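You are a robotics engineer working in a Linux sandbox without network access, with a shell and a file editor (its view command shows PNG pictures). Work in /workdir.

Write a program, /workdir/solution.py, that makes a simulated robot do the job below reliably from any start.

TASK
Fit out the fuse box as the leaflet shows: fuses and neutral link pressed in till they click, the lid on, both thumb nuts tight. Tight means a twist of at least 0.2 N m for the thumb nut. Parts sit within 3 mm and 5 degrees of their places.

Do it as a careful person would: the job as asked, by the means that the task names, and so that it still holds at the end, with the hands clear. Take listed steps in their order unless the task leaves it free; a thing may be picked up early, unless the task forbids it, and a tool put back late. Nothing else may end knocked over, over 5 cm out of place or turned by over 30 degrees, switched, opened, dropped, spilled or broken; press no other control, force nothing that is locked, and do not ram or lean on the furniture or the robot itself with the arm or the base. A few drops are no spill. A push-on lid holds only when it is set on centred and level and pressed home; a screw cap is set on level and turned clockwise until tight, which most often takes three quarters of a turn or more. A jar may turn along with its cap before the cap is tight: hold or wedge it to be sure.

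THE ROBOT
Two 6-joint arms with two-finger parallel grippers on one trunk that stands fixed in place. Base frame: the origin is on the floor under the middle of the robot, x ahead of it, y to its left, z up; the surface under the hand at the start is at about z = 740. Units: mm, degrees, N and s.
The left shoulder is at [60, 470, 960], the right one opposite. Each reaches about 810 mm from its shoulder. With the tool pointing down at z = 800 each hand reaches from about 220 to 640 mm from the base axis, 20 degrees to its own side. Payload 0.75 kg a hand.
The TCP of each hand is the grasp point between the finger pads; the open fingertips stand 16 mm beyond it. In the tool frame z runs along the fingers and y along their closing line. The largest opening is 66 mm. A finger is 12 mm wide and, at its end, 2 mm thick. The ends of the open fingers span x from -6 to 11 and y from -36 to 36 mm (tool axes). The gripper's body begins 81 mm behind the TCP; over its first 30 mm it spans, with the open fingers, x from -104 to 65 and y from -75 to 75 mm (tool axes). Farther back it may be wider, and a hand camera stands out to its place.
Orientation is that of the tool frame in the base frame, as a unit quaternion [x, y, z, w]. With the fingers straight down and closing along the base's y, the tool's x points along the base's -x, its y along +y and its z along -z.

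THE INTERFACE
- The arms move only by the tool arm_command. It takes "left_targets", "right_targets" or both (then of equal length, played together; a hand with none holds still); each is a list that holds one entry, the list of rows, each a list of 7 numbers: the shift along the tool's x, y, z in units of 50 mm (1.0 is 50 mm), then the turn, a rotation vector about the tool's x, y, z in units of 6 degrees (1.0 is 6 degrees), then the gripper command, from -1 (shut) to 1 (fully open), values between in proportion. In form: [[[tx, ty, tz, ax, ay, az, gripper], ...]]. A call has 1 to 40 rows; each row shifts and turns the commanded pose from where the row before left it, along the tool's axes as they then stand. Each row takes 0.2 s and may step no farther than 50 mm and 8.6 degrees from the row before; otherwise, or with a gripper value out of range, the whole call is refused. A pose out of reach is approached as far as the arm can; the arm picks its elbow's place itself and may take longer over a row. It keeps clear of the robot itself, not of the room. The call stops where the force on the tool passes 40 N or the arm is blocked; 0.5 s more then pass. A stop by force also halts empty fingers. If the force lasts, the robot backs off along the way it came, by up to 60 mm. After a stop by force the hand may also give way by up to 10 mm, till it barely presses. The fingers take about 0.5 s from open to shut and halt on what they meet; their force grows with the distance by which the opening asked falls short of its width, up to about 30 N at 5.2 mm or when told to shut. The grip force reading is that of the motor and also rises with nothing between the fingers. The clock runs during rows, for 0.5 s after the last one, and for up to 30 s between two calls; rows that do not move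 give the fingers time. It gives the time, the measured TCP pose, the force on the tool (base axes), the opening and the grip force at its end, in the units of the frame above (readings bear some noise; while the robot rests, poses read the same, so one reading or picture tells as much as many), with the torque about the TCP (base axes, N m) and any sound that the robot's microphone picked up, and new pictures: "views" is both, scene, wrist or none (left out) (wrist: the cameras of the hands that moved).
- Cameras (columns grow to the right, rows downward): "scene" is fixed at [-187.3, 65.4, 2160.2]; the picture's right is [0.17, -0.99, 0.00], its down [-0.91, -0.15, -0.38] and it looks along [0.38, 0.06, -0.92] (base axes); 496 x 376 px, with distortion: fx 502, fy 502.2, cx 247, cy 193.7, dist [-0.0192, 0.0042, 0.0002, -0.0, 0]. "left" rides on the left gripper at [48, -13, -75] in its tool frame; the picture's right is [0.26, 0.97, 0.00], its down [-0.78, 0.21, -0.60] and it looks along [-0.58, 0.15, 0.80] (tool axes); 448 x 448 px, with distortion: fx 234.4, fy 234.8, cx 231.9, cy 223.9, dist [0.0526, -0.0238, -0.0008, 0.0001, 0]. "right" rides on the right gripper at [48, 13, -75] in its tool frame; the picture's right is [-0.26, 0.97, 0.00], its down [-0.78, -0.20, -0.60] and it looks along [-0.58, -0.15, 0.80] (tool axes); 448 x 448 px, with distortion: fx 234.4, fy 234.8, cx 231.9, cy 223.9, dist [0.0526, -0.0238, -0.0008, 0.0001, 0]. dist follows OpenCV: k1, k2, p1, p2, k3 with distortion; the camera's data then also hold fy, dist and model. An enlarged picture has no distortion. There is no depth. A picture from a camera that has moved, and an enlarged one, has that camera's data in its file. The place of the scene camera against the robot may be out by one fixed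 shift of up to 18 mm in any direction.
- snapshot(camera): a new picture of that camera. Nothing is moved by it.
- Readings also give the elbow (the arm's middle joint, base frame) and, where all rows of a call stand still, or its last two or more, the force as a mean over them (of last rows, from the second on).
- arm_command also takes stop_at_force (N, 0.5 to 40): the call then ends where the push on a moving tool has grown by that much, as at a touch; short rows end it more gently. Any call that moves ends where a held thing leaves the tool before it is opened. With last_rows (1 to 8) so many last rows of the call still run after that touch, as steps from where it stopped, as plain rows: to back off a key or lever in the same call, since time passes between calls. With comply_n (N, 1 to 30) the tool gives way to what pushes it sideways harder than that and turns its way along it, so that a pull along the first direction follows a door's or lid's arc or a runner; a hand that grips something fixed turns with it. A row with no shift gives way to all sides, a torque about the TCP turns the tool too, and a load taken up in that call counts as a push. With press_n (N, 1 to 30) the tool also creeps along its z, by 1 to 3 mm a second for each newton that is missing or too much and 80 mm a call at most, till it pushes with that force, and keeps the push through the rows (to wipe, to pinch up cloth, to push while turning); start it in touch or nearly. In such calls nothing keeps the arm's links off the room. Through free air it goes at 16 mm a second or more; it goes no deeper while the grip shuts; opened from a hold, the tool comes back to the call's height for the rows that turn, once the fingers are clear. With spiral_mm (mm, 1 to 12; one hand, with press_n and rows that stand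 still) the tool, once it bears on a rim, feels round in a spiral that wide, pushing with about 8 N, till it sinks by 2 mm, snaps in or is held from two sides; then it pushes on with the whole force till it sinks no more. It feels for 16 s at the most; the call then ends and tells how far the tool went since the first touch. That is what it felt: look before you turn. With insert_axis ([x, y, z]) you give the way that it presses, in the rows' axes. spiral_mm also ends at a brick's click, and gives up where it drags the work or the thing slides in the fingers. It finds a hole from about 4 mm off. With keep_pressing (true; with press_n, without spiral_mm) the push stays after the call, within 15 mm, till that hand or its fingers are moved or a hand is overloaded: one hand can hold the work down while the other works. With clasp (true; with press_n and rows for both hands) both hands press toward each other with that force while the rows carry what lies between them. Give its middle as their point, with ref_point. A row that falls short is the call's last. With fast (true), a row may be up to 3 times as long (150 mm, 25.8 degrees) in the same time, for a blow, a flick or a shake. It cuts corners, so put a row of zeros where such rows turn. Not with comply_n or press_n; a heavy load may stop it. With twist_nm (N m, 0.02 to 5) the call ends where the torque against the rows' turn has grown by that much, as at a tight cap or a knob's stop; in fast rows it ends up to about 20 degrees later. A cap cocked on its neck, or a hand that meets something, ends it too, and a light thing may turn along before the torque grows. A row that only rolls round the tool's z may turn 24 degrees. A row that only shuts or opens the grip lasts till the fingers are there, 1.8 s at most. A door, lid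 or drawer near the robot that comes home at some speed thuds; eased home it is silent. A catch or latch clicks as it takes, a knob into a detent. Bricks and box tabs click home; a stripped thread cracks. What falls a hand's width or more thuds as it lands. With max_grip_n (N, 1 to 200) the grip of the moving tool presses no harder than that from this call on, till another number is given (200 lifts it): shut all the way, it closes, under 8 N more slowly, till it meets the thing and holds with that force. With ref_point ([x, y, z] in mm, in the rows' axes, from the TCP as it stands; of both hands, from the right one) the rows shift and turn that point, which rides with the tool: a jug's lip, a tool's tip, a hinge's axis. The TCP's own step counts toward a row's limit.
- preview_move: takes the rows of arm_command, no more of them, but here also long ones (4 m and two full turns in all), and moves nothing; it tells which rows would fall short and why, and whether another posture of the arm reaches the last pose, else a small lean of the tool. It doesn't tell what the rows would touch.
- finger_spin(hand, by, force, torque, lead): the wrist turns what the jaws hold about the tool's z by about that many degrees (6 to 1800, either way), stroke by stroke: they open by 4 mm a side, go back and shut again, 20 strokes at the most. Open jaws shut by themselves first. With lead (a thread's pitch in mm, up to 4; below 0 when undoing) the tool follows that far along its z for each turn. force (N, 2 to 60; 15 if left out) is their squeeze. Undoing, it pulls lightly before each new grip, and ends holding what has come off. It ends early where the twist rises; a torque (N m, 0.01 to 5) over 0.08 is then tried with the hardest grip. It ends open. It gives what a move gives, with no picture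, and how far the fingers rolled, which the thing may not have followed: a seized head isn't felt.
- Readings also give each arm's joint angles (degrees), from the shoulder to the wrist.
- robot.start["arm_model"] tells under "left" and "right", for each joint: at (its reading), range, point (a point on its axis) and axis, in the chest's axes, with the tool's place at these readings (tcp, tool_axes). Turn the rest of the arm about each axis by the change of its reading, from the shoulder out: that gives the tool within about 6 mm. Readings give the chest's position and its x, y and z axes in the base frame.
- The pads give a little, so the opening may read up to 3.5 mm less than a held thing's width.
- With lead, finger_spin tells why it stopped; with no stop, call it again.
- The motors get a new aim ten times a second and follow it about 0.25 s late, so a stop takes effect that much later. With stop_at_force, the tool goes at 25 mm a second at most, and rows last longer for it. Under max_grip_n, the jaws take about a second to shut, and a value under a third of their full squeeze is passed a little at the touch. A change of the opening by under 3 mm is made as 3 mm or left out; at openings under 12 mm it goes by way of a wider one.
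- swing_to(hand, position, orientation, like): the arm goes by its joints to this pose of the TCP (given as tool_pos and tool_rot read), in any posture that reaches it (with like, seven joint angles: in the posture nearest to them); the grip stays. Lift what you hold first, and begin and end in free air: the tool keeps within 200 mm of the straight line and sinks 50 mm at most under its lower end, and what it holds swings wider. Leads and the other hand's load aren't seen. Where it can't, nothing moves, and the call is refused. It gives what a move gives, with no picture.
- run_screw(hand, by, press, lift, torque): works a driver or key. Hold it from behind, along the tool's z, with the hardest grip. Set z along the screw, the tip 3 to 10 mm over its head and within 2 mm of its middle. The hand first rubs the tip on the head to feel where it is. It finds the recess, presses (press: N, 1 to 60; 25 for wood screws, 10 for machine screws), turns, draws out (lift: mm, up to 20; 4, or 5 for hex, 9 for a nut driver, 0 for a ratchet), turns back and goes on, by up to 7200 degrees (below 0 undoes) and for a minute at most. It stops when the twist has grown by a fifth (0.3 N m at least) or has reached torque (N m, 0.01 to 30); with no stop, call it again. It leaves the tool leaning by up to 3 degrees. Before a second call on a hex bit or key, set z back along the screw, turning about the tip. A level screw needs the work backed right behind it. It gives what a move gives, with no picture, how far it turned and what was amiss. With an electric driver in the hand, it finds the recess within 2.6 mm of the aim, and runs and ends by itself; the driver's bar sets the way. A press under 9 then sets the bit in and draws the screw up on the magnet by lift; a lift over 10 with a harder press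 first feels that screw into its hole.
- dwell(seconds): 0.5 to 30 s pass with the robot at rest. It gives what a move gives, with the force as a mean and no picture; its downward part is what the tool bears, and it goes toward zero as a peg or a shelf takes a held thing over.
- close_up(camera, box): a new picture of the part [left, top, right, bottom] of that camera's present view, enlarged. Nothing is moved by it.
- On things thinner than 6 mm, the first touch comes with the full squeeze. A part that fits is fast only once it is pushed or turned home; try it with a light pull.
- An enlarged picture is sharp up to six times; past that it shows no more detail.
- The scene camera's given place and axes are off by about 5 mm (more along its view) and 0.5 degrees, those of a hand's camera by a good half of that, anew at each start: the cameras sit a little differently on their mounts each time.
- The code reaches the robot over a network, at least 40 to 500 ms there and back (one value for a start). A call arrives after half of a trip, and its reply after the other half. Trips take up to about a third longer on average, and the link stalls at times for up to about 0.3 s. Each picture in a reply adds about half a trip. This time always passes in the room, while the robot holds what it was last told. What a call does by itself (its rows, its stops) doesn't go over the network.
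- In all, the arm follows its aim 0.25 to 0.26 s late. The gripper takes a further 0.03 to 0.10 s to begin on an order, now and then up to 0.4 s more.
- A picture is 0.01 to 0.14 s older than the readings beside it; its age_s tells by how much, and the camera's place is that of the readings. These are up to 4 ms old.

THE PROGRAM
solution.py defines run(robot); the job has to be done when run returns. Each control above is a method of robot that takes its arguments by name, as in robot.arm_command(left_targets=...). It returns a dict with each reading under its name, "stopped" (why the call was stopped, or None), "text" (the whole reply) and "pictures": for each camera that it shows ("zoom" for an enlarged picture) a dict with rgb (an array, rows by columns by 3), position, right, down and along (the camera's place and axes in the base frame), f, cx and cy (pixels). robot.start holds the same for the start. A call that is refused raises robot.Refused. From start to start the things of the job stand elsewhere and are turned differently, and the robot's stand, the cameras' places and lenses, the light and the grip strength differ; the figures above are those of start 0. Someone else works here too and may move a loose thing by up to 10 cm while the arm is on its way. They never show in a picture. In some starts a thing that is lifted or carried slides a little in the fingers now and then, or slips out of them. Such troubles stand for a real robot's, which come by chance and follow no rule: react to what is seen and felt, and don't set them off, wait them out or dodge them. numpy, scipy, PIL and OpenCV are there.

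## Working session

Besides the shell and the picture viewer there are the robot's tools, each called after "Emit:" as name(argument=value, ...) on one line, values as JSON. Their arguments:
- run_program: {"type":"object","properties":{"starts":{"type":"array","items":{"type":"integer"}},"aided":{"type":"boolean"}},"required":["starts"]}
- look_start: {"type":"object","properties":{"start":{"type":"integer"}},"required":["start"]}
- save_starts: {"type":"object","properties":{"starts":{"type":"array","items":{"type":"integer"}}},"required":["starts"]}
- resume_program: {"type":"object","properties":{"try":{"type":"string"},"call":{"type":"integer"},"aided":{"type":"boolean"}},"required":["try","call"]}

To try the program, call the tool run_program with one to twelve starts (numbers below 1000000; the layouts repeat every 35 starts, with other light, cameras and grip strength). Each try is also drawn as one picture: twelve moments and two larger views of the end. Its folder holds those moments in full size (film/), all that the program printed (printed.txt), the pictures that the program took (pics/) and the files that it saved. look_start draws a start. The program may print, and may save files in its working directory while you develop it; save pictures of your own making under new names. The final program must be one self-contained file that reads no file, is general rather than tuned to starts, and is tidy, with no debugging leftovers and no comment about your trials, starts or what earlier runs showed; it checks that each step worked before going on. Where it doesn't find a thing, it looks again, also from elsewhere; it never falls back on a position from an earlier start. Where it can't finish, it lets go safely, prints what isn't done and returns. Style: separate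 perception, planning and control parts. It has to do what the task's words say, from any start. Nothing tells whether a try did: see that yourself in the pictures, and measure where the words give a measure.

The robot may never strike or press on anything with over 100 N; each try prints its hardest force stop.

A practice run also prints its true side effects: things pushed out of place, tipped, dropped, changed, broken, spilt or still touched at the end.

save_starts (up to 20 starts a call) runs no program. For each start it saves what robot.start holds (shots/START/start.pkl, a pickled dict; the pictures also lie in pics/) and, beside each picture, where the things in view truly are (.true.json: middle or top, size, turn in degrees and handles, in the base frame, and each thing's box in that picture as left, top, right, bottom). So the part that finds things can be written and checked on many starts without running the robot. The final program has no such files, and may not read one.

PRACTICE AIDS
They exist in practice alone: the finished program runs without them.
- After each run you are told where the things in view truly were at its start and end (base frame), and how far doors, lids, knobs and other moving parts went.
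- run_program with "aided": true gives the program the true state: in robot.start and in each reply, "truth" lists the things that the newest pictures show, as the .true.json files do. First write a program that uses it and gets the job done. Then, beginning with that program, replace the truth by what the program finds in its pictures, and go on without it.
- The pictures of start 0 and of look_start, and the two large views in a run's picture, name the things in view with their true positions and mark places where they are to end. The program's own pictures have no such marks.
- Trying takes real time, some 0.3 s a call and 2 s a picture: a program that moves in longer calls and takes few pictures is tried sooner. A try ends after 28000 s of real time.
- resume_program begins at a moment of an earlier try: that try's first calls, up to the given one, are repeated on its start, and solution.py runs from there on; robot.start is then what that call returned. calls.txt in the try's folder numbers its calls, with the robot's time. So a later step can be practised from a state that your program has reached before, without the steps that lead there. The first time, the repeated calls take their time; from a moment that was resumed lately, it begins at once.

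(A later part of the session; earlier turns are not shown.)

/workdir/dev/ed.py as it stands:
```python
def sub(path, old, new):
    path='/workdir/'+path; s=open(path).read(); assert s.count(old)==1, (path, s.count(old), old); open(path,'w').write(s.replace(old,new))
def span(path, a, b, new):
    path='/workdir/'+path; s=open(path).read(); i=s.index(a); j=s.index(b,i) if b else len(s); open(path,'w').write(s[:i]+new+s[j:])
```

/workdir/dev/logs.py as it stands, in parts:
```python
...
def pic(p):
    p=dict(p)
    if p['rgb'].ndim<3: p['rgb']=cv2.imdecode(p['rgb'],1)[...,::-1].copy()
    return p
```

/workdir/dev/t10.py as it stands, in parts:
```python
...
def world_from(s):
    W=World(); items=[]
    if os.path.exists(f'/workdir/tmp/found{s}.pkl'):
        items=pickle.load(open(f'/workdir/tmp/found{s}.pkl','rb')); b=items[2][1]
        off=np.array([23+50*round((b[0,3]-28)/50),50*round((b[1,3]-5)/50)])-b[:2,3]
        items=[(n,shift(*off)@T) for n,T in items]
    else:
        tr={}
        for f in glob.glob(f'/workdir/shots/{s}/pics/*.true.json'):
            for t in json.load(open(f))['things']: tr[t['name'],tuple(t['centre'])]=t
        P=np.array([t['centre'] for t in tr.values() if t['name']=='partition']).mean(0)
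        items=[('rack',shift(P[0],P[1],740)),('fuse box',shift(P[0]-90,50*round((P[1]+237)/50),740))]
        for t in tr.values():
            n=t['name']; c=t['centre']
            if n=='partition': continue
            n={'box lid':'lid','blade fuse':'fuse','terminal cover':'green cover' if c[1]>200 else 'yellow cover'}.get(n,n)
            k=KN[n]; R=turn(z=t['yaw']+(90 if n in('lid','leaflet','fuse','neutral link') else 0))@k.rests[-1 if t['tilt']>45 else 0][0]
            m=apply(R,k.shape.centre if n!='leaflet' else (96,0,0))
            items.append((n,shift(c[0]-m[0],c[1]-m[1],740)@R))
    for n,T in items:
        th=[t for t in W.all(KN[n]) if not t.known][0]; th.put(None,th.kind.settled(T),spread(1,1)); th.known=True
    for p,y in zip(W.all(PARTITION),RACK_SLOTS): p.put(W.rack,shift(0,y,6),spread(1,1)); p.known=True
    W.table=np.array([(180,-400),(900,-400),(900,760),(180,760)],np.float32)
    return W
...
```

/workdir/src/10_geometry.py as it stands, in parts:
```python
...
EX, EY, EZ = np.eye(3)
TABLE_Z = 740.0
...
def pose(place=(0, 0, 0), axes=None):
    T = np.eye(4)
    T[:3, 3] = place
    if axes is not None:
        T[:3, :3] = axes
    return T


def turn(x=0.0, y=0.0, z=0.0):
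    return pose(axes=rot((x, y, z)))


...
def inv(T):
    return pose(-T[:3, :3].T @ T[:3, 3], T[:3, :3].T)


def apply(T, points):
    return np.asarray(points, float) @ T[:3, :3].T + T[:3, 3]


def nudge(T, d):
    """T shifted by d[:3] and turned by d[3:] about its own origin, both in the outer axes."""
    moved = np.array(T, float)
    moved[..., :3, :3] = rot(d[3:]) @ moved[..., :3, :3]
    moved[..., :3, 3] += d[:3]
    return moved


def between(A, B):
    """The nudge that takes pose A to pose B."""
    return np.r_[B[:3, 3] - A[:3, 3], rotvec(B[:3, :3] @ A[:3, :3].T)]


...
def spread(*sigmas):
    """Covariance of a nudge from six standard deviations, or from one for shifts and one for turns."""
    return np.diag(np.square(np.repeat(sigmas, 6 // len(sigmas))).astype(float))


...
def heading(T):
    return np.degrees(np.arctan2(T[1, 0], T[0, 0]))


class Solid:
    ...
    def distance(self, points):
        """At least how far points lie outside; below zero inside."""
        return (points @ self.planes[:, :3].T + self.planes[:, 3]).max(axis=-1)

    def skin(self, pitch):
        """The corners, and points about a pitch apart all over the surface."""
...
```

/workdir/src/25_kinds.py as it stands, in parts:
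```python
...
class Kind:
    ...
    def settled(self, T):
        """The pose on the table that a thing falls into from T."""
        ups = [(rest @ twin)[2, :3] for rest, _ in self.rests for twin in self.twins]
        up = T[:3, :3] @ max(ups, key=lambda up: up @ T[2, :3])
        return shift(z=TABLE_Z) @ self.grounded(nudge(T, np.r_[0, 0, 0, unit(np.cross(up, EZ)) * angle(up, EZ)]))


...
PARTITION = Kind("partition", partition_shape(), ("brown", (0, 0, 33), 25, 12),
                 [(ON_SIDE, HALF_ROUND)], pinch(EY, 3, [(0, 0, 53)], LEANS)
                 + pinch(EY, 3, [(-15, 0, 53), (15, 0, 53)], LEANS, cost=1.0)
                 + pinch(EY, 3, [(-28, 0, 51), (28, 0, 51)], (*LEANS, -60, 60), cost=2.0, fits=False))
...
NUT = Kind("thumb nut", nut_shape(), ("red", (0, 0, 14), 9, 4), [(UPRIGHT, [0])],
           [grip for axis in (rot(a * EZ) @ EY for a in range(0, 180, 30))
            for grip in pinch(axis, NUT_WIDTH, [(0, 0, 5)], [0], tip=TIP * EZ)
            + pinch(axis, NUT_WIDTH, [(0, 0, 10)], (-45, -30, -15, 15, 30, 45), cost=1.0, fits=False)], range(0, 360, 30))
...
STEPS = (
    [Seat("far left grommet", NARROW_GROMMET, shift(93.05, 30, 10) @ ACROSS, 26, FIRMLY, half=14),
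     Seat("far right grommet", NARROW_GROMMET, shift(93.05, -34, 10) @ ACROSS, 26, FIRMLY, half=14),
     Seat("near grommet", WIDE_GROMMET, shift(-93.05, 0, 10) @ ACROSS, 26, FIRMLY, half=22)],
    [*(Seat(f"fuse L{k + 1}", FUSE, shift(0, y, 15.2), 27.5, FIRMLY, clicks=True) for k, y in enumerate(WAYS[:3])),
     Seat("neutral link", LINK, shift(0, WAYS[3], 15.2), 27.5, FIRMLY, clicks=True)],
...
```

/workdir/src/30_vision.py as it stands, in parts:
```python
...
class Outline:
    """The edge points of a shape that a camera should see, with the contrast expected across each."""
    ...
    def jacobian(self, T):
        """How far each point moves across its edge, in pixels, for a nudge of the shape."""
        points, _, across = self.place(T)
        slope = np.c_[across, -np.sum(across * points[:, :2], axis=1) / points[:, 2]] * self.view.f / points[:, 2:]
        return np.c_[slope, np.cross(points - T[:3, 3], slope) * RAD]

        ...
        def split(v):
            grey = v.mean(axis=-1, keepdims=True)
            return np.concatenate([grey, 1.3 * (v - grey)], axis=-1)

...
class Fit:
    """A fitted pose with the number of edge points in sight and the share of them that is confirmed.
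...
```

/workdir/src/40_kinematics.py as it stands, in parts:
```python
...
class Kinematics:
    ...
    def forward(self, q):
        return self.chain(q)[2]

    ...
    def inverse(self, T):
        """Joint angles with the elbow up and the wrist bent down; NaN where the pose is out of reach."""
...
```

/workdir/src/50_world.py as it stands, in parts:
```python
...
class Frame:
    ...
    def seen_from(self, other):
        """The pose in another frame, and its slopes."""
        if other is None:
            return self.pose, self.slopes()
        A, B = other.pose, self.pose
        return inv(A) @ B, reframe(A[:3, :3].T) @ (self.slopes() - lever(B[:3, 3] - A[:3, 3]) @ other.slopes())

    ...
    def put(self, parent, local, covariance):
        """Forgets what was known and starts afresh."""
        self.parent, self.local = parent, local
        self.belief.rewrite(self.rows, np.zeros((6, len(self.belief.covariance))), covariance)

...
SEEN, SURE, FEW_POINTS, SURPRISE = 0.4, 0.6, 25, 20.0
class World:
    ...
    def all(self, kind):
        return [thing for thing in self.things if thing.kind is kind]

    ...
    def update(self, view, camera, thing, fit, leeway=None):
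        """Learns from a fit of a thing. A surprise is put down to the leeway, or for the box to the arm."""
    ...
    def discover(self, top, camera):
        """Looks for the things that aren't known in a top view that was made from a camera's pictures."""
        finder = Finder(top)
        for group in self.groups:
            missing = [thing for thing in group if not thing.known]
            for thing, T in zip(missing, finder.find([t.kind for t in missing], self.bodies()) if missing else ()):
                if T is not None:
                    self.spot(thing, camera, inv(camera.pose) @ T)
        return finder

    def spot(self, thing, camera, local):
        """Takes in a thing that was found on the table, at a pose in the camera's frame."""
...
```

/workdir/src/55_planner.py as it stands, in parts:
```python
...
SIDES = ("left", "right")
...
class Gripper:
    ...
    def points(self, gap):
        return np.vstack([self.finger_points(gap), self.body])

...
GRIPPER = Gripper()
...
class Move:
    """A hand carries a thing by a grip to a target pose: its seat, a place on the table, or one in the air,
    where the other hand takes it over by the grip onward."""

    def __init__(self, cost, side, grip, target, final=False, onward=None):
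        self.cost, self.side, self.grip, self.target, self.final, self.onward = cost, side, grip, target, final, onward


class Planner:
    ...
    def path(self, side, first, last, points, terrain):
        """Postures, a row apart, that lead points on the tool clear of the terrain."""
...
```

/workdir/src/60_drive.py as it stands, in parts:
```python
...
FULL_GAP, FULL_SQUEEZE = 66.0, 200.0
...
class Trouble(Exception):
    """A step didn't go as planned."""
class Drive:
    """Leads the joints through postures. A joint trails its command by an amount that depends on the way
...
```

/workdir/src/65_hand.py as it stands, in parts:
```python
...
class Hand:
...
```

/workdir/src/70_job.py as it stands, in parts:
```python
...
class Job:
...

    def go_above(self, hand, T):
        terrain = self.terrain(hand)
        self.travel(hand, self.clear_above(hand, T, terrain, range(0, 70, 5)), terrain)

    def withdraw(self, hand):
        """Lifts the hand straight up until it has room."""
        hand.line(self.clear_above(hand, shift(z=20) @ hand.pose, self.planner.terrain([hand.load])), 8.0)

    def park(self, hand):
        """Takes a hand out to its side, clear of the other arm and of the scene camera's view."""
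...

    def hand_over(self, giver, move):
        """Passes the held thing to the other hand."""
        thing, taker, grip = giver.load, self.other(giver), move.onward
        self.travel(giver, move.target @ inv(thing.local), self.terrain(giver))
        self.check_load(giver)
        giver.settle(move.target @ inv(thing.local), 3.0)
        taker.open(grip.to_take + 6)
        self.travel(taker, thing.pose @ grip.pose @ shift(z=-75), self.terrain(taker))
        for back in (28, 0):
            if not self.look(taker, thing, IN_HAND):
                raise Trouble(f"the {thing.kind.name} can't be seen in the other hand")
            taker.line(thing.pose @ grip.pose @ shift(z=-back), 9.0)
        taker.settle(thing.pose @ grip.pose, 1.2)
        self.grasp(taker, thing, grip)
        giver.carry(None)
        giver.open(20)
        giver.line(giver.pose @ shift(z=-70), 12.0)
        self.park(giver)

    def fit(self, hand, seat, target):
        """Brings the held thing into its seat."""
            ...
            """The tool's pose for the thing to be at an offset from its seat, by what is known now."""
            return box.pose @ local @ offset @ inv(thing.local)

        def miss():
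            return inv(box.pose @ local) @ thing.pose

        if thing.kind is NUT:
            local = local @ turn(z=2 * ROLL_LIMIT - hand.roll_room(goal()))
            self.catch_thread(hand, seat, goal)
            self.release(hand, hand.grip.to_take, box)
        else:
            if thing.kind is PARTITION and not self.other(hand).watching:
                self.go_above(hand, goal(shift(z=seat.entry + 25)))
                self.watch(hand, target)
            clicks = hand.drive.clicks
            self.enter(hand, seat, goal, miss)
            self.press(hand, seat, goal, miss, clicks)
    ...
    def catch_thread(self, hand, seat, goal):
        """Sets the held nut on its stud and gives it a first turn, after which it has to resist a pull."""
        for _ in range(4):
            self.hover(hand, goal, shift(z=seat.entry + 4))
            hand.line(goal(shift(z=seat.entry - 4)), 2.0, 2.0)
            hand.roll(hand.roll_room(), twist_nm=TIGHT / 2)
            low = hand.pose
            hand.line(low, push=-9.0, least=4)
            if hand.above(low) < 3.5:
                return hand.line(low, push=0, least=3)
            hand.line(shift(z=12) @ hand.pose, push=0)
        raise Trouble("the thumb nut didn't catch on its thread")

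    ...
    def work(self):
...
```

```bash
cd /workdir; cat > dev/dry.py <<'EOF'
"""Dry run: the job's logic against a crude stand-in for the robot (no physics, oracle vision). usage: dry.py [-v] [slip=P] LAYOUT..."""
import core, sys, time, traceback
from core import *
from t10 import world_from, start
VERBOSE='-v' in sys.argv
OPT={a.split('=')[0]:float(a.split('=')[1]) for a in sys.argv if '=' in a}
class S: pass
def say(*a):
    if VERBOSE: print(f'{S.calls:4d}',*a,flush=True)
def true_tool(side):
    h=S.job.hands[side]; return h.drive.kinematics.forward(h.drive.posture+S.off[side])
def true_pose(t):
    o=S.truth[t]
    return true_tool(o['hand'])@o['local'] if o['hand'] else o['pose']
def true_cam(frame):
    for s,h in S.job.hands.items():
        if frame is h.camera: return true_tool(s)@S.mount[s]
    return S.job.world.overhead.pose
def carried(side): return [t for t,o in S.truth.items() if o['hand']==side]
def drop(t):
    T=true_pose(t); o=S.truth[t]; o['hand']=None
    T=nudge(T,np.r_[S.rng.normal(size=2)*8,0,S.rng.normal(size=3)*OPT.get('tumble',20)])
    o['pose']=t.kind.settled(T); say('   DROP',t.kind.name,o['pose'][:3,3])
def check(side,qs,touch):
    h=S.job.hands[side]; arm=h.drive.kinematics
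    tools=arm.forward(np.array(qs)+S.off[side]); pts=GRIPPER.points(h.drive.gap); load=carried(side)
    sets=[('hand',pts)]+([] if touch else [(t.kind.name,apply(S.truth[t]['local'],t.kind.hull)) for t in load])
    other=S.job.other(h)
    bodies=[(t.kind.name,t.shape.solids,true_pose(t),t.shape) for t in S.truth if t not in load]
    bodies+=[('other hand',GRIPPER.solids(other.drive.gap),true_tool(other.side),None)]+[('trunk',s,T,None) for s,T in S.job.planner.stands]
    for what,P in sets:
        Pw=np.einsum('nij,kj->nki',tools[:,:3,:3],P)+tools[:,None,:3,3]; Pw=Pw.reshape(-1,3)
        if Pw[:,2].min()<TABLE_Z-1.5: S.hits.append(f'{S.stage}:{what}/table {TABLE_Z-Pw[:,2].min():.0f}'); say('   HIT',S.hits[-1])
        for name,solids,T,shape in bodies:
            L=apply(inv(T),Pw)
            if shape is not None: L=L[np.all((L>shape.low)&(L<shape.high),axis=1)]
            if len(L):
                d=min(s.distance(L).min() for s in solids)
                if d<-1.5: S.hits.append(f'{S.stage}:{what}/{name} {-d:.0f}'); say('   HIT',S.hits[-1])
def follow(d,path,pushes=None):
    S.calls+=1; path=np.asarray(path); S.rows+=len(path)+2
    lo,hi=d.kinematics.range.T
    if (path<lo).any() or (path>hi).any(): S.hits.append(f'{S.stage}:range {np.where((path<lo).any(0)|(path>hi).any(0))[0]}'); say('   HIT',S.hits[-1])
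    check(d.side,np.vstack([path,(path[1:]+path[:-1])/2]),pushes is not None or S.stage in('lower','withdraw','press'))
    d.push=np.zeros(3) if pushes is None else np.array(pushes[-1],float)
    if not (pushes is not None and d.push[2]>5 and S.stage=='catch_thread'):
        d.posture=path[-1]+S.rng.normal(size=6)*0.04
    d.tool=d.kinematics.forward(d.posture)
    if d.push[2]<-25: d.clicks+=1
    for t in carried(d.side):
        if pushes is None and true_pose(t)[2,3]>775 and t.kind is not PARTITION and S.rng.random()<OPT.get('slip',0) and np.abs(true_pose(t)-S.truth[S.job.world.box]['pose'])[:2,3].max()>150:
            drop(t); d.gap=0.0; raise Trouble('held thing left the tool')
def roll(d,degrees,pace,**o):
    S.calls+=1; S.rows+=int(abs(degrees)/pace)+1
    if o.get('twist_nm')==0.1:
        S.strokes+=1
        if S.strokes%5==0: d.twist=0.5; return False
    d.posture=d.posture+np.r_[0,0,0,0,0,degrees*d.kinematics.sense]; d.tool=d.kinematics.forward(d.posture); return True
def set_jaws(d,gap,squeeze=FULL_SQUEEZE):
    S.calls+=1; S.rows+=5; d.jaws=float(np.clip(2*gap/FULL_GAP-1,-1,1)); T=true_tool(d.side)
    if gap>0:
        for t in carried(d.side):
            P=true_pose(t); S.truth[t].update(hand=None,pose=P)
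            box=S.truth[S.job.world.box]['pose']
            if np.abs(P-box)[:2,3].max()>110: S.truth[t]['pose']=t.kind.settled(P)
        d.gap=gap; return
    d.gap=0.0
    for t,o in S.truth.items():
        if not t.kind.grips: continue
        L=inv(T)@true_pose(t); P=apply(L,S.skin[t.kind]); P=P[(P[:,0]>-6)&(P[:,0]<12)&(P[:,2]<16)&(P[:,2]>-20)&(np.abs(P[:,1])<36)]
        if len(P):
            if t.kind is NUT and t.seat is not None: d.gap=26.0; return
            g=min(t.kind.grips,key=lambda g:np.linalg.norm(between(inv(g.pose),L)*(1,1,1,.5,.5,.5)))
            e=between(inv(g.pose),L); say('   grip error',e)
            o.update(hand=d.side,local=nudge(inv(g.pose),e*(1,0,1,0,1,0))); d.gap=g.width-1.5; return
class Blank(View):
    def __init__(v,T,f=234.4,size=448):
        v.f=f; v.middle=np.array([231.4,223.4]); v.size=np.array([size,size]); v.pose=T
def picture(h):
    S.calls+=1; S.pics+=1; return Blank(h.camera.pose)
def match(W,view,camera,frame,shape,others,leeway=np.zeros((6,6))):
    guess,slopes=frame.seen_from(camera); own=slopes[:,frame.rows][:,:6]
    cov=2.5*slopes@W.belief.covariance@slopes.T+own@leeway@own.T+spread(0.7,0.5)
    into=inv(true_cam(camera))
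    if isinstance(frame,Thing):
        cands=[into@true_pose(t)@tw for t in S.truth if t.kind is frame.kind for tw in t.kind.twins]
    else: cands=[into@true_tool([s for s,h in S.job.hands.items() if h.tool is frame][0])]
    m=[between(guess,T)@np.linalg.solve(cov,between(guess,T)) for T in cands]; T=cands[int(np.argmin(m))]
    if getattr(frame,'kind',None) is NUT: T=T@turn(z=heading(inv(T)@guess))
    ok=min(m)<25 or getattr(frame,'kind',None) is NUT and np.linalg.norm(between(guess,T)[:3])<20
    others=[(o,inv(camera.pose)@P) for o,P in others]
    o=Outline(view,shape,T if ok else guess,others,200)
    if len(o)<8 or not ok: return Fit(guess,len(o),0.15)
    J=o.jacobian(T)
    S.seen.append((getattr(getattr(frame,'kind',None),'name','fingers'),len(o)))
    return Fit(T,len(o),0.8,J.T@J*min(0.5,60/len(o)),np.zeros(6))
def find_all(W,camera):
    used=[]
    for th in W.things:
        if th.known:
            k=min((t for t in S.truth if t.kind is th.kind),key=lambda t:np.linalg.norm((true_pose(t)-th.pose)[:3,3]))
            if np.linalg.norm((true_pose(k)-th.pose)[:3,3])<25: used.append(k)
            elif th.parent is None: th.known=False
    for th in W.things:
        if not th.known and th.kind is not PARTITION:
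            for k in S.truth:
                if k.kind is th.kind and k not in used and not S.truth[k]['hand']:
                    used.append(k); W.spot(th,camera,inv(camera.pose)@nudge(true_pose(k),np.r_[S.bias+S.rng.normal(size=3)*(.7,.7,0),0,0,S.rng.normal()*1.5])); break
def survey(job):
    W=job.world
    for h in job.hands.values(): job.park(h)
    S.calls+=12; S.pics+=12
    if W.table is None: W.overhead.put(None,pose((-187,65,2160),np.c_[-EY,-EX,-EZ]),spread(12,0.5))
    find_all(W,W.overhead); W.table=S.table
def recognise(W,view,camera,thing,hands,fit):
    if fit.support>SURE: return False
    for k in S.truth:
        if k.kind is thing.kind and np.linalg.norm((true_pose(k)-thing.pose)[:2,3])<90 and not any(o is not thing and o.known and np.linalg.norm((o.pose-true_pose(k))[:3,3])<15 for o in W.things):
            W.spot(thing,camera,inv(true_cam(camera))@true_pose(k)); return True
    return False
Drive.follow,Drive.roll,Drive.set_jaws,Hand.picture,World.match,Job.survey,World.recognise=follow,roll,set_jaws,picture,match,survey,recognise
def staged(cls,n):
    fn=getattr(cls,n)
    def w(*a,**k):
        old=S.stage; S.stage=n; S.depth+=1
        if n not in('lower','withdraw','go_above','park'): say(' '*S.depth+n,*[getattr(x,'side',None) or getattr(x,'name',None) or getattr(getattr(x,'kind',None),'name','') for x in a[1:]])
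        if n in('take','hand_over','survey'): S.count[n]=S.count.get(n,0)+1
        try: return fn(*a,**k)
        finally: S.stage=old; S.depth-=1
    setattr(cls,n,w)
for n in 'take put_down hand_over enter press catch_thread screw_down tighten withdraw park go_above watch calibrate recover survey let_go'.split():
    if hasattr(Job,n): staged(Job,n)
staged(Hand,'lower')
def _print(*a):
    if ':' in a[0]: S.notes.append(a[0])
    say(*a)
core.print=_print
class Robot:
    Refused=KeyError
    start=dict(start,pictures={k:pic(v) if not isinstance(v['rgb'],np.ndarray) or v['rgb'].ndim<3 else v for k,v in start['pictures'].items()})
S.skin={}
for s in [int(a) for a in sys.argv[1:] if a.isdigit()]:
    t0=time.time(); S.rng=np.random.default_rng(s+int(OPT.get('seed',0))*100); W0=world_from(s)
    S.job=job=Job(Robot); S.calls=S.pics=S.rows=S.depth=S.strokes=0; S.hits=[]; S.notes=[]; S.seen=[]; S.stage=''; S.count={}; S.table=W0.table
    S.off={k:S.rng.normal(size=6)*(.4,.6,.8,1,2,1) for k in SIDES}; S.bias=S.rng.normal(size=3)*(6,6,0)
    S.mount={k:nudge(h.mount,S.rng.normal(size=6)*(2,2,2,.3,.3,.3)) for k,h in job.hands.items()}
    S.truth={t:dict(pose=o.pose,hand=None) for t,o in zip(job.world.things,W0.things) if o.known}
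    for t in S.truth:
        if t.kind.grips and t.kind not in S.skin: S.skin[t.kind]=np.vstack([so.skin(3) for so in t.shape.solids])
    try: job.work()
    except Exception: traceback.print_exc()
    print(s,'box',W0.box.pose[:2,3],f'{time.time()-t0:.0f}s calls {S.calls} pics {S.pics} rows {S.rows}',S.count,'done',len(job.done),'\n   notes',S.notes,'\n   hits',list(dict.fromkeys(S.hits)),flush=True)
EOF
cat dev/logs.py; cd dev; timeout 550 python3 dry.py -v 5 2>&1 | tail -150
```

```text
import pickle, cv2, glob, numpy as np
def load(run):
    if not run.startswith('/'):
        run = (glob.glob(f'/workdir/runs/{run}') or sorted(glob.glob(f'/workdir/runs/{run}*')))[-1]
    out=[]
    with open(run+'/log.pkl','rb') as f:
        while True:
            try: out.append(pickle.load(f))
            except EOFError: break
    return out
def pic(p):
    p=dict(p)
    if p['rgb'].ndim<3: p['rgb']=cv2.imdecode(p['rgb'],1)[...,::-1].copy()
    return p
   0  survey
  14  calibrate right rack 
  20  calibrate left fuse box 
  30  take left narrow grommet 
  37    grip error [-0.    0.32  0.12 -0.06  0.07 -0.16]
  38  enter left far left grommet  
  44  press left far left grommet   
  49 far left grommet held 26 [-0.6  0.3 -0.1 -0.   0.  -0.1] 1
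  52 far left grommet True [-0.6  0.3 -0.1 -0.   0.  -0.1]
  52  take right narrow grommet 
  60    grip error [ 0.44 -0.11  0.07 -0.    0.05 -0.06]
  61  put_down right 
  67  take left narrow grommet 
  75    grip error [ 0.09 -0.42 -0.2   0.03 -0.06 -0.06]
  76  enter left far right grommet  
  82  press left far right grommet   
  87 far right grommet held 26 [ 0.4 -0.4 -1.7  0.   0.   0.1] 1
  90 far right grommet True [ 0.4 -0.4 -1.7  0.   0.   0.1]
  90  take right wide grommet 
  97    grip error [-0.26  0.26  0.2  -0.04 -0.05 -0.11]
  98  enter right near grommet  
 104  press right near grommet   
 109 near grommet held 26 [ 0.6 -0.4 -2.  -0.1 -0.2 -0.1] 1
 113 near grommet held 32 [ 0.1  0.1 -2.4  0.   0.   0. ] 2
 117 near grommet held 37 [-0.1 -1.1 -4.7 -0.1 -0.1  0. ] 3
 121 near grommet held 42 [ 1.2  0.4 -6.4 -0.1 -0.2 -0.1] 4
 123 near grommet: the wide grommet didn't go home
 123  recover
 124  enter right near grommet  
 130  press right near grommet   
 135 near grommet held 26 [ 0.5  1.3  0.2  0.   0.1 -0.1] 1
 138 near grommet True [ 0.5  1.3  0.2  0.   0.1 -0.1]
 138  take right fuse 
 145    grip error [ 0.05  0.57 -0.43 -0.03 -0.1  -0.15]
 146  put_down right 
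 152  take left fuse 
 160    grip error [ 0.64 -0.42  0.03  0.06  0.04 -0.01]
 161  put_down left 
 167  take left fuse 
 175    grip error [ 0.35  0.13  0.32  0.02  0.11 -0.05]
 176  enter left fuse L1  
 182  press left fuse L1   
 187 fuse L1 held 26 [-0.4 -0.9  0.  -0.1 -0.  -0.1] 1
 190 fuse L1 True [-0.4 -0.9  0.  -0.1 -0.  -0.1]
 190  take right fuse 
 197    grip error [-0.05 -0.01 -0.05  0.    0.01 -0.03]
 198  put_down right 
 204  take left fuse 
 212    grip error [ 0.15  0.06  0.06  0.   -0.01  0.12]
 213  put_down left 
 219  take left fuse 
 227    grip error [ 0.49  0.29 -0.01 -0.03  0.09 -0.13]
 228  enter left fuse L2  
 235  press left fuse L2   
 240 fuse L2 held 26 [-0.7 -0.6 -1.5  0.   0.  -0.2] 1
 243 fuse L2 True [-0.7 -0.7 -1.5  0.   0.  -0.2]
 243  take left fuse 
 250    grip error [ -0.25   0.04  -0.21   8.95  -0.01 -10.72]
 251  put_down left 
 257  take right fuse 
 264    grip error [-0.26 -0.3  -0.26  0.05 -0.02 -0.06]
 265  put_down right 
 271  take left fuse 
 280    grip error [-0.87 -0.07 -0.26  0.03 -0.05  0.01]
 281  enter left fuse L3  
 287  press left fuse L3   
 292 fuse L3 held 26 [ 0.7  0.3 -0.6  0.  -0.1 -0.1] 1
 295 fuse L3 True [ 0.7  0.3 -0.6  0.  -0.1 -0.1]
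 295  take right neutral link 
 303    grip error [-0.56  0.   -0.51  0.03 -0.1  -0.05]
 304  enter right neutral link  
 310  press right neutral link   
 315 neutral link held 26 [ 0.5 -0.7 -0.2 -0.  -0.   0.1] 1
 318 neutral link True [ 0.5 -0.7 -0.2 -0.  -0.   0.1]
 318  take right partition 
 325    grip error [ 0.27  0.34  0.2  -0.03  0.01 -0.09]
 326  hand_over right right
 335    grip error [-0.18 -0.21 -0.06  0.02  0.   -0.05]
 339  watch left 
 341  enter left partition 1  
 350  press left partition 1   
 356 partition 1 held 12 [ 0.3  0.2 -0.9  0.   0.  -0.1] 0
 360 partition 1 True [ 0.3  0.2 -0.9  0.   0.  -0.1]
 360  take right partition 
 368    grip error [-0.51 -0.22  0.02  0.   -0.05 -0.05]
 369  hand_over right right
 378    grip error [ 0.72 -0.58 -0.82  0.15  0.04  0.09]
 382  watch left 
 384  enter left partition 2  
 393  press left partition 2   
 399 partition 2 held 12 [-0.3 -0.7 -1.  -0.1 -0.   0.1] 0
 403 partition 2 True [-0.2 -0.7 -1.  -0.1 -0.   0.1]
 403  take right partition 
 411    grip error [-0.4   0.25  0.   -0.01 -0.04 -0.09]
 413  watch right 
 415  enter right partition 3  
 424  press right partition 3   
 430 partition 3 held 12 [ 0.2  0.5 -0.8  0.1 -0.1 -0. ] 0
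 434 partition 3 True [ 0.2  0.5 -0.8  0.1 -0.1 -0. ]
 434  take left green cover 
 442    grip error [-0.32 -0.1   0.08 -0.04  0.03  0.05]
 443  enter left green cover  
 450  press left green cover   
 454 green cover held 12 [ 0.4 -0.6 -1.2 -0.   0.  -0. ] 0
 457 green cover True [ 0.4 -0.6 -1.2 -0.   0.  -0. ]
 457  take right yellow cover 
 465    grip error [ 0.1  -0.51  0.1   0.    0.01  0.01]
 466  put_down right 
 472  take left yellow cover 
 480    grip error [-0.16  0.32  0.08 -0.04 -0.01 -0.  ]
 481  enter left yellow cover  
 488  press left yellow cover   
 492 yellow cover held 12 [ 1.1  0.6 -0.3  0.1 -0.2  0. ] 0
 495 yellow cover True [ 1.1  0.6 -0.3  0.1 -0.2  0. ]
 495  take left lid 
 502    grip error [-0.02 -0.27  0.23  0.04  0.01 -0.02]
 503  enter left lid  
 510  press left lid   
 515 lid held 12 [ 0.8 -0.3  1.1 -0.1 -0.2 -0.1] 0
 518 lid True [ 0.8 -0.3  1.1 -0.1 -0.2 -0.1]
 518  take right thumb nut 
 526    grip error [ 0.03  0.25 -0.29  0.31 -0.06  1.16]
 527  put_down right 
 533  take left thumb nut 
 541    grip error [ 0.45 -0.14  0.06 -0.03  0.03  0.08]
 542  catch_thread left far thumb nut 
 552  tighten thumb nut
 552   screw_down left far thumb nut
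 578 far thumb nut True [-0.1  0.6  1.  -0.1 -0.  -0. ]
 578  take right thumb nut 
 585    grip error [ 0.17 -0.23 -0.04 -0.09  0.02 -0.41]
 586  put_down right 
 592  take left thumb nut 
 599    grip error [ 0.37 -0.66 -0.76  0.08 -0.04  0.12]
 600  catch_thread left near thumb nut 
 609  tighten thumb nut
 609   screw_down left near thumb nut
 635 near thumb nut True [ 0.1  1.   1.2 -0.1  0.   0. ]
 635  let_go
 636 The fuse box is fitted out.
5 box [473. 100.] 61s calls 636 pics 176 rows 5021 {'survey': 1, 'take': 25, 'hand_over': 2} done 15 
   notes ["near grommet: the wide grommet didn't go home"] 
   hits []
```

```bash
cd /workdir/dev; python3 - <<'EOF'
from ed import *
sub('dev/dry.py',"if not (pushes is not None and d.push[2]>5 and S.stage=='catch_thread'):","if not (d.push[2]>5 and S.stage=='catch_thread' or d.push[2]<-8):")
EOF
export OMP_NUM_THREADS=1 OPENBLAS_NUM_THREADS=1; (python3 dry.py 0 1 2 3 4 6 7 8 9 > ../tmp/dryA.txt 2>&1 &) ; timeout 570 python3 dry.py 10 11 12 13 14 15 16 17 18 19 > ../tmp/dryB.txt 2>&1; cat ../tmp/dryA.txt ../tmp/dryB.txt | cut -c1-420
```

```text
0 box [423. 250.] 53s calls 582 pics 163 rows 4463 {'survey': 1, 'take': 25} done 15 
   notes [] 
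   hits []
1 box [423. 100.] 48s calls 562 pics 224 rows 3677 {'survey': 7, 'take': 21, 'hand_over': 2} done 9 
   notes ["partition 2: the partition didn't go home", "partition 3: the partition doesn't sit in its place", "partition 3: the fingers didn't close on the partition", "partition 3: the fingers didn't close on the partition", "partition 3: the fingers didn't close on the partition", "partition 3: the fingers didn't close on the partition", "partition 3: the fingers didn't close on the partition", 'Not done: partition
   hits []
2 box [423. 200.] 53s calls 579 pics 163 rows 4584 {'survey': 1, 'take': 23, 'hand_over': 2} done 15 
   notes [] 
   hits []
3 box [423. 250.] 51s calls 555 pics 157 rows 4157 {'survey': 1, 'take': 23} done 15 
   notes [] 
   hits []
4 box [423. 200.] 58s calls 629 pics 175 rows 4834 {'survey': 1, 'take': 25, 'hand_over': 2} done 15 
   notes ["yellow cover: the yellow cover didn't go home"] 
   hits []
6 box [423. 250.] 28s calls 249 pics 130 rows 1245 {'survey': 7, 'take': 6} done 4 
   notes ["far left grommet: the narrow grommet didn't go home", 'fuse L2: no way to bring a fuse to its seat', 'fuse L2: no way to bring a fuse to its seat', 'fuse L2: no way to bring a fuse to its seat', 'fuse L2: no way to bring a fuse to its seat', 'fuse L2: no way to bring a fuse to its seat', 'fuse L2: no way to bring a fuse to its seat', 'Not done: fuse L2, fuse L3, neutral link, partition 1, partition 2, part
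   hits []
7 box [423. 200.] 30s calls 274 pics 136 rows 1579 {'survey': 7, 'take': 9} done 5 
   notes ['fuse L3: no way to bring a fuse to its seat', 'fuse L3: no way to bring a fuse to its seat', 'fuse L3: no way to bring a fuse to its seat', 'fuse L3: no way to bring a fuse to its seat', 'fuse L3: no way to bring a fuse to its seat', 'fuse L3: no way to bring a fuse to its seat', 'Not done: fuse L3, neutral link, partition 1, partition 2, partition 3, green cover, yellow cover, lid, far thumb nut, near thu
   hits []
8 box [423. 150.] 20s calls 311 pics 124 rows 1868 {'survey': 1, 'take': 2} done 1 
   notes ["far left grommet: the narrow grommet didn't go home", "far right grommet: the narrow grommet didn't enter", "far right grommet: the narrow grommet didn't enter", "far right grommet: the narrow grommet didn't enter", "far right grommet: the narrow grommet didn't enter", "far right grommet: the narrow grommet didn't enter", "far right grommet: the narrow grommet didn't enter", 'Not done: far right grommet, n
   hits []
9 box [423. 250.] 50s calls 572 pics 164 rows 4016 {'survey': 1, 'take': 22, 'hand_over': 1} done 15 
   notes ["far right grommet: the narrow grommet didn't go home"] 
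   hits []
10 box [423. 200.] 10s calls 184 pics 108 rows 950 {'survey': 7, 'take': 7} done 1 
   notes ["far right grommet: the fingers didn't close on the narrow grommet", "far right grommet: the fingers didn't close on the narrow grommet", "far right grommet: the fingers didn't close on the narrow grommet", "far right grommet: the fingers didn't close on the narrow grommet", "far right grommet: the fingers didn't close on the narrow grommet", "far right grommet: the fingers didn't close on the narrow gromme
   hits ['withdraw:hand/narrow grommet 3']
11 box [423. 100.] 24s calls 239 pics 126 rows 1365 {'survey': 7, 'take': 7} done 4 
   notes ['fuse L2: no way to bring a fuse to its seat', 'fuse L2: no way to bring a fuse to its seat', 'fuse L2: no way to bring a fuse to its seat', 'fuse L2: no way to bring a fuse to its seat', 'fuse L2: no way to bring a fuse to its seat', 'fuse L2: no way to bring a fuse to its seat', 'Not done: fuse L2, fuse L3, neutral link, partition 1, partition 2, partition 3, green cover, yellow cover, lid, far thumb nut,
   hits []
12 box [423. 100.] 56s calls 564 pics 230 rows 3702 {'survey': 8, 'take': 20, 'hand_over': 3} done 9 
   notes ["far right grommet: the narrow grommet didn't go home", "partition 1: the partition doesn't sit in its place", "partition 3: the fingers didn't close on the partition", "partition 3: the fingers didn't close on the partition", "partition 3: the fingers didn't close on the partition", "partition 3: the fingers didn't close on the partition", "partition 3: the fingers didn't close on the partition", "partitio
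   hits []
13 box [473. 200.] 29s calls 273 pics 136 rows 1461 {'survey': 7, 'take': 9} done 5 
   notes ['fuse L3: no way to bring a fuse to its seat', 'fuse L3: no way to bring a fuse to its seat', 'fuse L3: no way to bring a fuse to its seat', 'fuse L3: no way to bring a fuse to its seat', 'fuse L3: no way to bring a fuse to its seat', 'fuse L3: no way to bring a fuse to its seat', 'Not done: fuse L3, neutral link, partition 1, partition 2, partition 3, green cover, yellow cover, lid, far thumb nut, near thu
   hits []
14 box [423. 250.] 50s calls 589 pics 166 rows 4333 {'survey': 1, 'take': 23, 'hand_over': 1} done 15 
   notes ["green cover: the green cover didn't go home"] 
   hits []
15 box [423. 200.] 55s calls 603 pics 170 rows 4646 {'survey': 1, 'take': 23, 'hand_over': 2} done 15 
   notes ["far right grommet: the narrow grommet didn't go home"] 
   hits []
16 box [423. 100.] 59s calls 649 pics 184 rows 4963 {'survey': 1, 'take': 24, 'hand_over': 2} done 15 
   notes ["partition 3: the partition didn't go home", "yellow cover: the yellow cover didn't go home"] 
   hits ['hand_over:hand/other hand 11']
17 box [423. 150.] 64s calls 647 pics 184 rows 5036 {'survey': 1, 'take': 25, 'hand_over': 3} done 15 
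   notes ["partition 2: the partition didn't go home"] 
   hits []
18 box [373. 300.] 28s calls 277 pics 136 rows 1407 {'survey': 7, 'take': 8} done 4 
   notes ["far right grommet: the narrow grommet didn't go home", 'fuse L2: no way to bring a fuse to its seat', 'fuse L2: no way to bring a fuse to its seat', 'fuse L2: no way to bring a fuse to its seat', 'fuse L2: no way to bring a fuse to its seat', 'fuse L2: no way to bring a fuse to its seat', 'fuse L2: no way to bring a fuse to its seat', 'Not done: fuse L2, fuse L3, neutral link, partition 1, partition 2, par
   hits []
19 box [473. 250.] 63s calls 599 pics 170 rows 4446 {'survey': 1, 'take': 23, 'hand_over': 2} done 15 
   notes ["far right grommet: the narrow grommet didn't go home"] 
   hits []
```

```bash
cd /workdir/dev; python3 - <<'EOF'
from ed import *
sub('dev/t10.py',"k.rests[-1 if t['tilt']>45 else 0]","k.rests[1 if t['tilt']>45 else 0]")
sub('dev/dry.py',"    if d.push[2]<-25: d.clicks+=1\n","""    if d.push[2]<-25: d.clicks+=1
    for t in carried(d.side) if S.stage=='press' else ():
        box=S.truth[S.job.world.box]['pose']; P=true_pose(t)
        G=min((box@s.pose@tw for s in sum(STEPS,[]) if s.kind is t.kind for tw in t.kind.twins),key=lambda G:np.linalg.norm(between(P,G)))
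        if np.linalg.norm(between(P,G))<4 and d.push[2]<0:
            d.posture=d.kinematics.inverse(G@inv(S.truth[t]['local']))-S.off[d.side]; d.tool=d.kinematics.forward(d.posture)
""")
EOF
export OMP_NUM_THREADS=1 OPENBLAS_NUM_THREADS=1; (python3 dry.py 1 6 7 8 10 > ../tmp/dryA.txt 2>&1 &) ; timeout 570 python3 dry.py 11 12 13 16 18 > ../tmp/dryB.txt 2>&1; sleep 10; cat ../tmp/dryA.txt ../tmp/dryB.txt | cut -c1-320
```

```text
1 box [423. 100.] 58s calls 580 pics 163 rows 4464 {'survey': 1, 'take': 23, 'hand_over': 2} done 15 
   notes [] 
   hits []
6 box [423. 250.] 53s calls 578 pics 163 rows 4381 {'survey': 1, 'take': 23, 'hand_over': 2} done 15 
   notes [] 
   hits []
7 box [423. 200.] 55s calls 610 pics 169 rows 4878 {'survey': 1, 'take': 25, 'hand_over': 2} done 15 
   notes [] 
   hits []
8 box [423. 150.] 16s calls 283 pics 117 rows 1734 {'survey': 1, 'take': 2} done 1 
   notes ["far right grommet: the narrow grommet didn't enter", "far right grommet: the narrow grommet didn't enter", "far right grommet: the narrow grommet didn't enter", "far right grommet: the narrow grommet didn't enter", "far right grommet: the narrow grommet didn't enter", "far right grommet: the narrow grommet d
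   hits []
10 box [423. 200.] 8s calls 184 pics 108 rows 950 {'survey': 7, 'take': 7} done 1 
   notes ["far right grommet: the fingers didn't close on the narrow grommet", "far right grommet: the fingers didn't close on the narrow grommet", "far right grommet: the fingers didn't close on the narrow grommet", "far right grommet: the fingers didn't close on the narrow grommet", "far right grommet: the fingers di
   hits ['withdraw:hand/narrow grommet 3']
11 box [423. 100.] 56s calls 583 pics 163 rows 4643 {'survey': 1, 'take': 23, 'hand_over': 2} done 15 
   notes [] 
   hits []
12 box [423. 100.] 48s calls 554 pics 157 rows 4280 {'survey': 1, 'take': 21, 'hand_over': 2} done 15 
   notes [] 
   hits ['hand_over:hand/other hand 10']
13 box [473. 200.] 50s calls 578 pics 163 rows 4404 {'survey': 1, 'take': 23, 'hand_over': 2} done 15 
   notes [] 
   hits ['hand_over:hand/other hand 11']
16 box [423. 100.] 48s calls 585 pics 163 rows 4613 {'survey': 1, 'take': 23, 'hand_over': 2} done 15 
   notes [] 
   hits []
18 box [373. 300.] 45s calls 577 pics 163 rows 4236 {'survey': 1, 'take': 25} done 15 
   notes [] 
   hits []
```

```bash
cd /workdir/dev; export OMP_NUM_THREADS=1 OPENBLAS_NUM_THREADS=1; (python3 dry.py -v 12 > ../tmp/dryA.txt 2>&1 &) ; python3 dry.py -v 10 | head -24; python3 dry.py -v 8 | head -30; sleep 25; grep -B6 -A4 HIT ../tmp/dryA.txt
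```

```text
   0  survey
  14  calibrate right rack 
  20  calibrate left fuse box 
  30  take left narrow grommet 
  37    grip error [-0.33 -0.21 -0.04  0.06  0.02 -0.21]
  38  enter left far left grommet  
  44  press left far left grommet   
  49 far left grommet held 26 [-0.2  0.2 -0.2  0.1 -0.  -0. ] 1
  52 far left grommet True [-0.2  0.2 -0.2  0.  -0.  -0. ]
  52  take left narrow grommet 
  59    grip error [  1.34 -62.78   1.11   0.02   0.    13.62]
  59 far right grommet: the fingers didn't close on the narrow grommet
  59  recover
  61   survey
  74  take left narrow grommet 
  81    grip error [ 1.01 -1.62 -1.02  0.03  0.04 -0.08]
  81 far right grommet: the fingers didn't close on the narrow grommet
  81  recover
  83    HIT withdraw:hand/narrow grommet 3
  83   survey
  96  take left narrow grommet 
 103    grip error [ 0.65  0.25 -0.57 -0.07 -0.04  0.01]
 103 far right grommet: the fingers didn't close on the narrow grommet
 103  recover
   0  survey
  14  calibrate right rack 
  20  calibrate left fuse box 
  30  take left narrow grommet 
  37    grip error [-0.05 -0.12  0.35  0.02  0.03  0.08]
  38  enter left far left grommet  
  44  press left far left grommet   
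  49 far left grommet held 26 [ 0.1 -0.7 -1.  -0.1  0.1 -0.1] 1
  52 far left grommet True [ 0.1 -0.7 -1.  -0.1  0.1 -0.1]
  52  take left narrow grommet 
  59    grip error [-12.9  -39.48   2.03  -2.31   9.84 -27.21]
  60  enter left far right grommet  
  95 far right grommet: the narrow grommet didn't enter
  95  recover
  96  enter left far right grommet  
 131 far right grommet: the narrow grommet didn't enter
 131  recover
 132  enter left far right grommet  
 167 far right grommet: the narrow grommet didn't enter
 167  recover
 168  enter left far right grommet  
 203 far right grommet: the narrow grommet didn't enter
 203  recover
 204  enter left far right grommet  
 239 far right grommet: the narrow grommet didn't enter
 239  recover
 240  enter left far right grommet  
 275 far right grommet: the narrow grommet didn't enter
 275  recover
 276  let_go
 242  press right neutral link   
 247 neutral link held 26 [-0.4 -0.3  0.4 -0.   0.1  0.1] 1
 250 neutral link True [-0.3 -0.3  0.4 -0.   0.1  0.1]
 250  take right partition 
 257    grip error [-0.28 -0.3   0.12  0.04  0.   -0.01]
 258  hand_over right right
 262    HIT hand_over:hand/other hand 10
 267    grip error [ 0.39  0.1  -0.59 -0.02  0.07  0.11]
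 271  watch left 
 273  enter left partition 1  
 282  press left partition 1   Traceback (most recent call last):
  File "/workdir/dev/dry.py", line 155, in <module>
    try: job.work()
         ~~~~~~~~^^
  File "/workdir/src/70_job.py", line 479, in work
    if not self.persist(seat.name, lambda: self.advance(seat)):
           ~~~~~~~~~~~~^^^^^^^^^^^^^^^^^^^^^^^^^^^^^^^^^^^^^^^
  File "/workdir/src/70_job.py", line 443, in persist
    self.recover()
    ~~~~~~~~~~~~^^
  File "/workdir/dev/dry.py", line 133, in w
    try: return fn(*a,**k)
                ~~^^^^^^^^
  File "/workdir/src/70_job.py", line 381, in recover
    self.withdraw(hand)
    ~~~~~~~~~~~~~^^^^^^
  File "/workdir/dev/dry.py", line 133, in w
    try: return fn(*a,**k)
                ~~^^^^^^^^
  File "/workdir/src/70_job.py", line 49, in withdraw
    hand.line(self.clear_above(hand, shift(z=20) @ hand.pose, self.planner.terrain([hand.load])), 8.0)
    ~~~~~~~~~^^^^^^^^^^^^^^^^^^^^^^^^^^^^^^^^^^^^^^^^^^^^^^^^^^^^^^^^^^^^^^^^^^^^^^^^^^^^^^^^^^^^^^^^^
  File "/workdir/src/65_hand.py", line 58, in line
    self.trace([nudge(start, change * (k + 1) / count) for k in range(count)],
    ~~~~~~~~~~^^^^^^^^^^^^^^^^^^^^^^^^^^^^^^^^^^^^^^^^^^^^^^^^^^^^^^^^^^^^^^^^
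               None if push is None else np.linspace(self.drive.push, -push * EZ, count + 1)[1:])
               ^^^^^^^^^^^^^^^^^^^^^^^^^^^^^^^^^^^^^^^^^^^^^^^^^^^^^^^^^^^^^^^^^^^^^^^^^^^^^^^^^^
  File "/workdir/src/65_hand.py", line 51, in trace
    self.follow(path, pushes)
    ~~~~~~~~~~~^^^^^^^^^^^^^^
  File "/workdir/src/65_hand.py", line 42, in follow
    self.drive.follow(path, pushes)
    ~~~~~~~~~~~~~~~~~^^^^^^^^^^^^^^
  File "/workdir/dev/dry.py", line 44, in follow
    check(d.side,np.vstack([path,(path[1:]+path[:-1])/2]),pushes is not None or S.stage in('lower','withdraw','press'))
    ~~~~~^^^^^^^^^^^^^^^^^^^^^^^^^^^^^^^^^^^^^^^^^^^^^^^^^^^^^^^^^^^^^^^^^^^^^^^^^^^^^^^^^^^^^^^^^^^^^^^^^^^^^^^^^^^^^^
  File "/workdir/dev/dry.py", line 39, in check
    if d<-1.5: S.hits.append(f'{S.stage}:{what}/{name} {-d:.0f}'); say('   HIT',S.hits[-1])
                                                                   ~~~^^^^^^^^^^^^^^^^^^^^^
  File "/workdir/dev/dry.py", line 9, in say
    if VERBOSE: print(f'{S.calls:4d}',*a,flush=True)
                ~~~~~^^^^^^^^^^^^^^^^^^^^^^^^^^^^^^^
BrokenPipeError: [Errno 32] Broken pipe
Traceback (most recent call last):
  File "/workdir/dev/dry.py", line 157, in <module>
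    print(s,'box',W0.box.pose[:2,3],f'{time.time()-t0:.0f}s calls {S.calls} pics {S.pics} rows {S.rows}',S.count,'done',len(job.done),'\n   notes',S.notes,'\n   hits',list(dict.fromkeys(S.hits)),flush=True)
    ~~~~~^^^^^^^^^^^^^^^^^^^^^^^^^^^^^^^^^^^^^^^^^^^^^^^^^^^^^^^^^^^^^^^^^^^^^^^^^^^^^^^^^^^^^^^^^^^^^^^^^^^^^^^^^^^^^^^^^^^^^^^^^^^^^^^^^^^^^^^^^^^^^^^^^^^^^^^^^^^^^^^^^^^^^^^^^^^^^^^^^^^^^^^^^^^^^^^^^^^^^
BrokenPipeError: [Errno 32] Broken pipe
Exception ignored on flushing sys.stdout:
BrokenPipeError: [Errno 32] Broken pipe
Traceback (most recent call last):
  File "/workdir/dev/dry.py", line 155, in <module>
    try: job.work()
         ~~~~~~~~^^
  File "/workdir/src/70_job.py", line 482, in work
    self.persist("letting go", self.let_go)
    ~~~~~~~~~~~~^^^^^^^^^^^^^^^^^^^^^^^^^^^
  File "/workdir/src/70_job.py", line 445, in persist
    if step():
       ~~~~^^
  File "/workdir/dev/dry.py", line 133, in w
    try: return fn(*a,**k)
                ~~^^^^^^^^
  File "/workdir/src/70_job.py", line 466, in let_go
    self.put_down(self.hands[side], self.planner.resting_place(side, thing, grip))
    ~~~~~~~~~~~~~^^^^^^^^^^^^^^^^^^^^^^^^^^^^^^^^^^^^^^^^^^^^^^^^^^^^^^^^^^^^^^^^^
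  File "/workdir/dev/dry.py", line 131, in w
    if n not in('lower','withdraw','go_above','park'): say(' '*S.depth+n,*[getattr(x,'side',None) or getattr(x,'name',None) or getattr(getattr(x,'kind',None),'name','') for x in a[1:]])
                                                       ~~~^^^^^^^^^^^^^^^^^^^^^^^^^^^^^^^^^^^^^^^^^^^^^^^^^^^^^^^^^^^^^^^^^^^^^^^^^^^^^^^^^^^^^^^^^^^^^^^^^^^^^^^^^^^^^^^^^^^^^^^^^^^^^^^
  File "/workdir/dev/dry.py", line 9, in say
    if VERBOSE: print(f'{S.calls:4d}',*a,flush=True)
                ~~~~~^^^^^^^^^^^^^^^^^^^^^^^^^^^^^^^
BrokenPipeError: [Errno 32] Broken pipe
Traceback (most recent call last):
  File "/workdir/dev/dry.py", line 157, in <module>
    print(s,'box',W0.box.pose[:2,3],f'{time.time()-t0:.0f}s calls {S.calls} pics {S.pics} rows {S.rows}',S.count,'done',len(job.done),'\n   notes',S.notes,'\n   hits',list(dict.fromkeys(S.hits)),flush=True)
    ~~~~~^^^^^^^^^^^^^^^^^^^^^^^^^^^^^^^^^^^^^^^^^^^^^^^^^^^^^^^^^^^^^^^^^^^^^^^^^^^^^^^^^^^^^^^^^^^^^^^^^^^^^^^^^^^^^^^^^^^^^^^^^^^^^^^^^^^^^^^^^^^^^^^^^^^^^^^^^^^^^^^^^^^^^^^^^^^^^^^^^^^^^^^^^^^^^^^^^^^^^
BrokenPipeError: [Errno 32] Broken pipe
Exception ignored on flushing sys.stdout:
BrokenPipeError: [Errno 32] Broken pipe
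```

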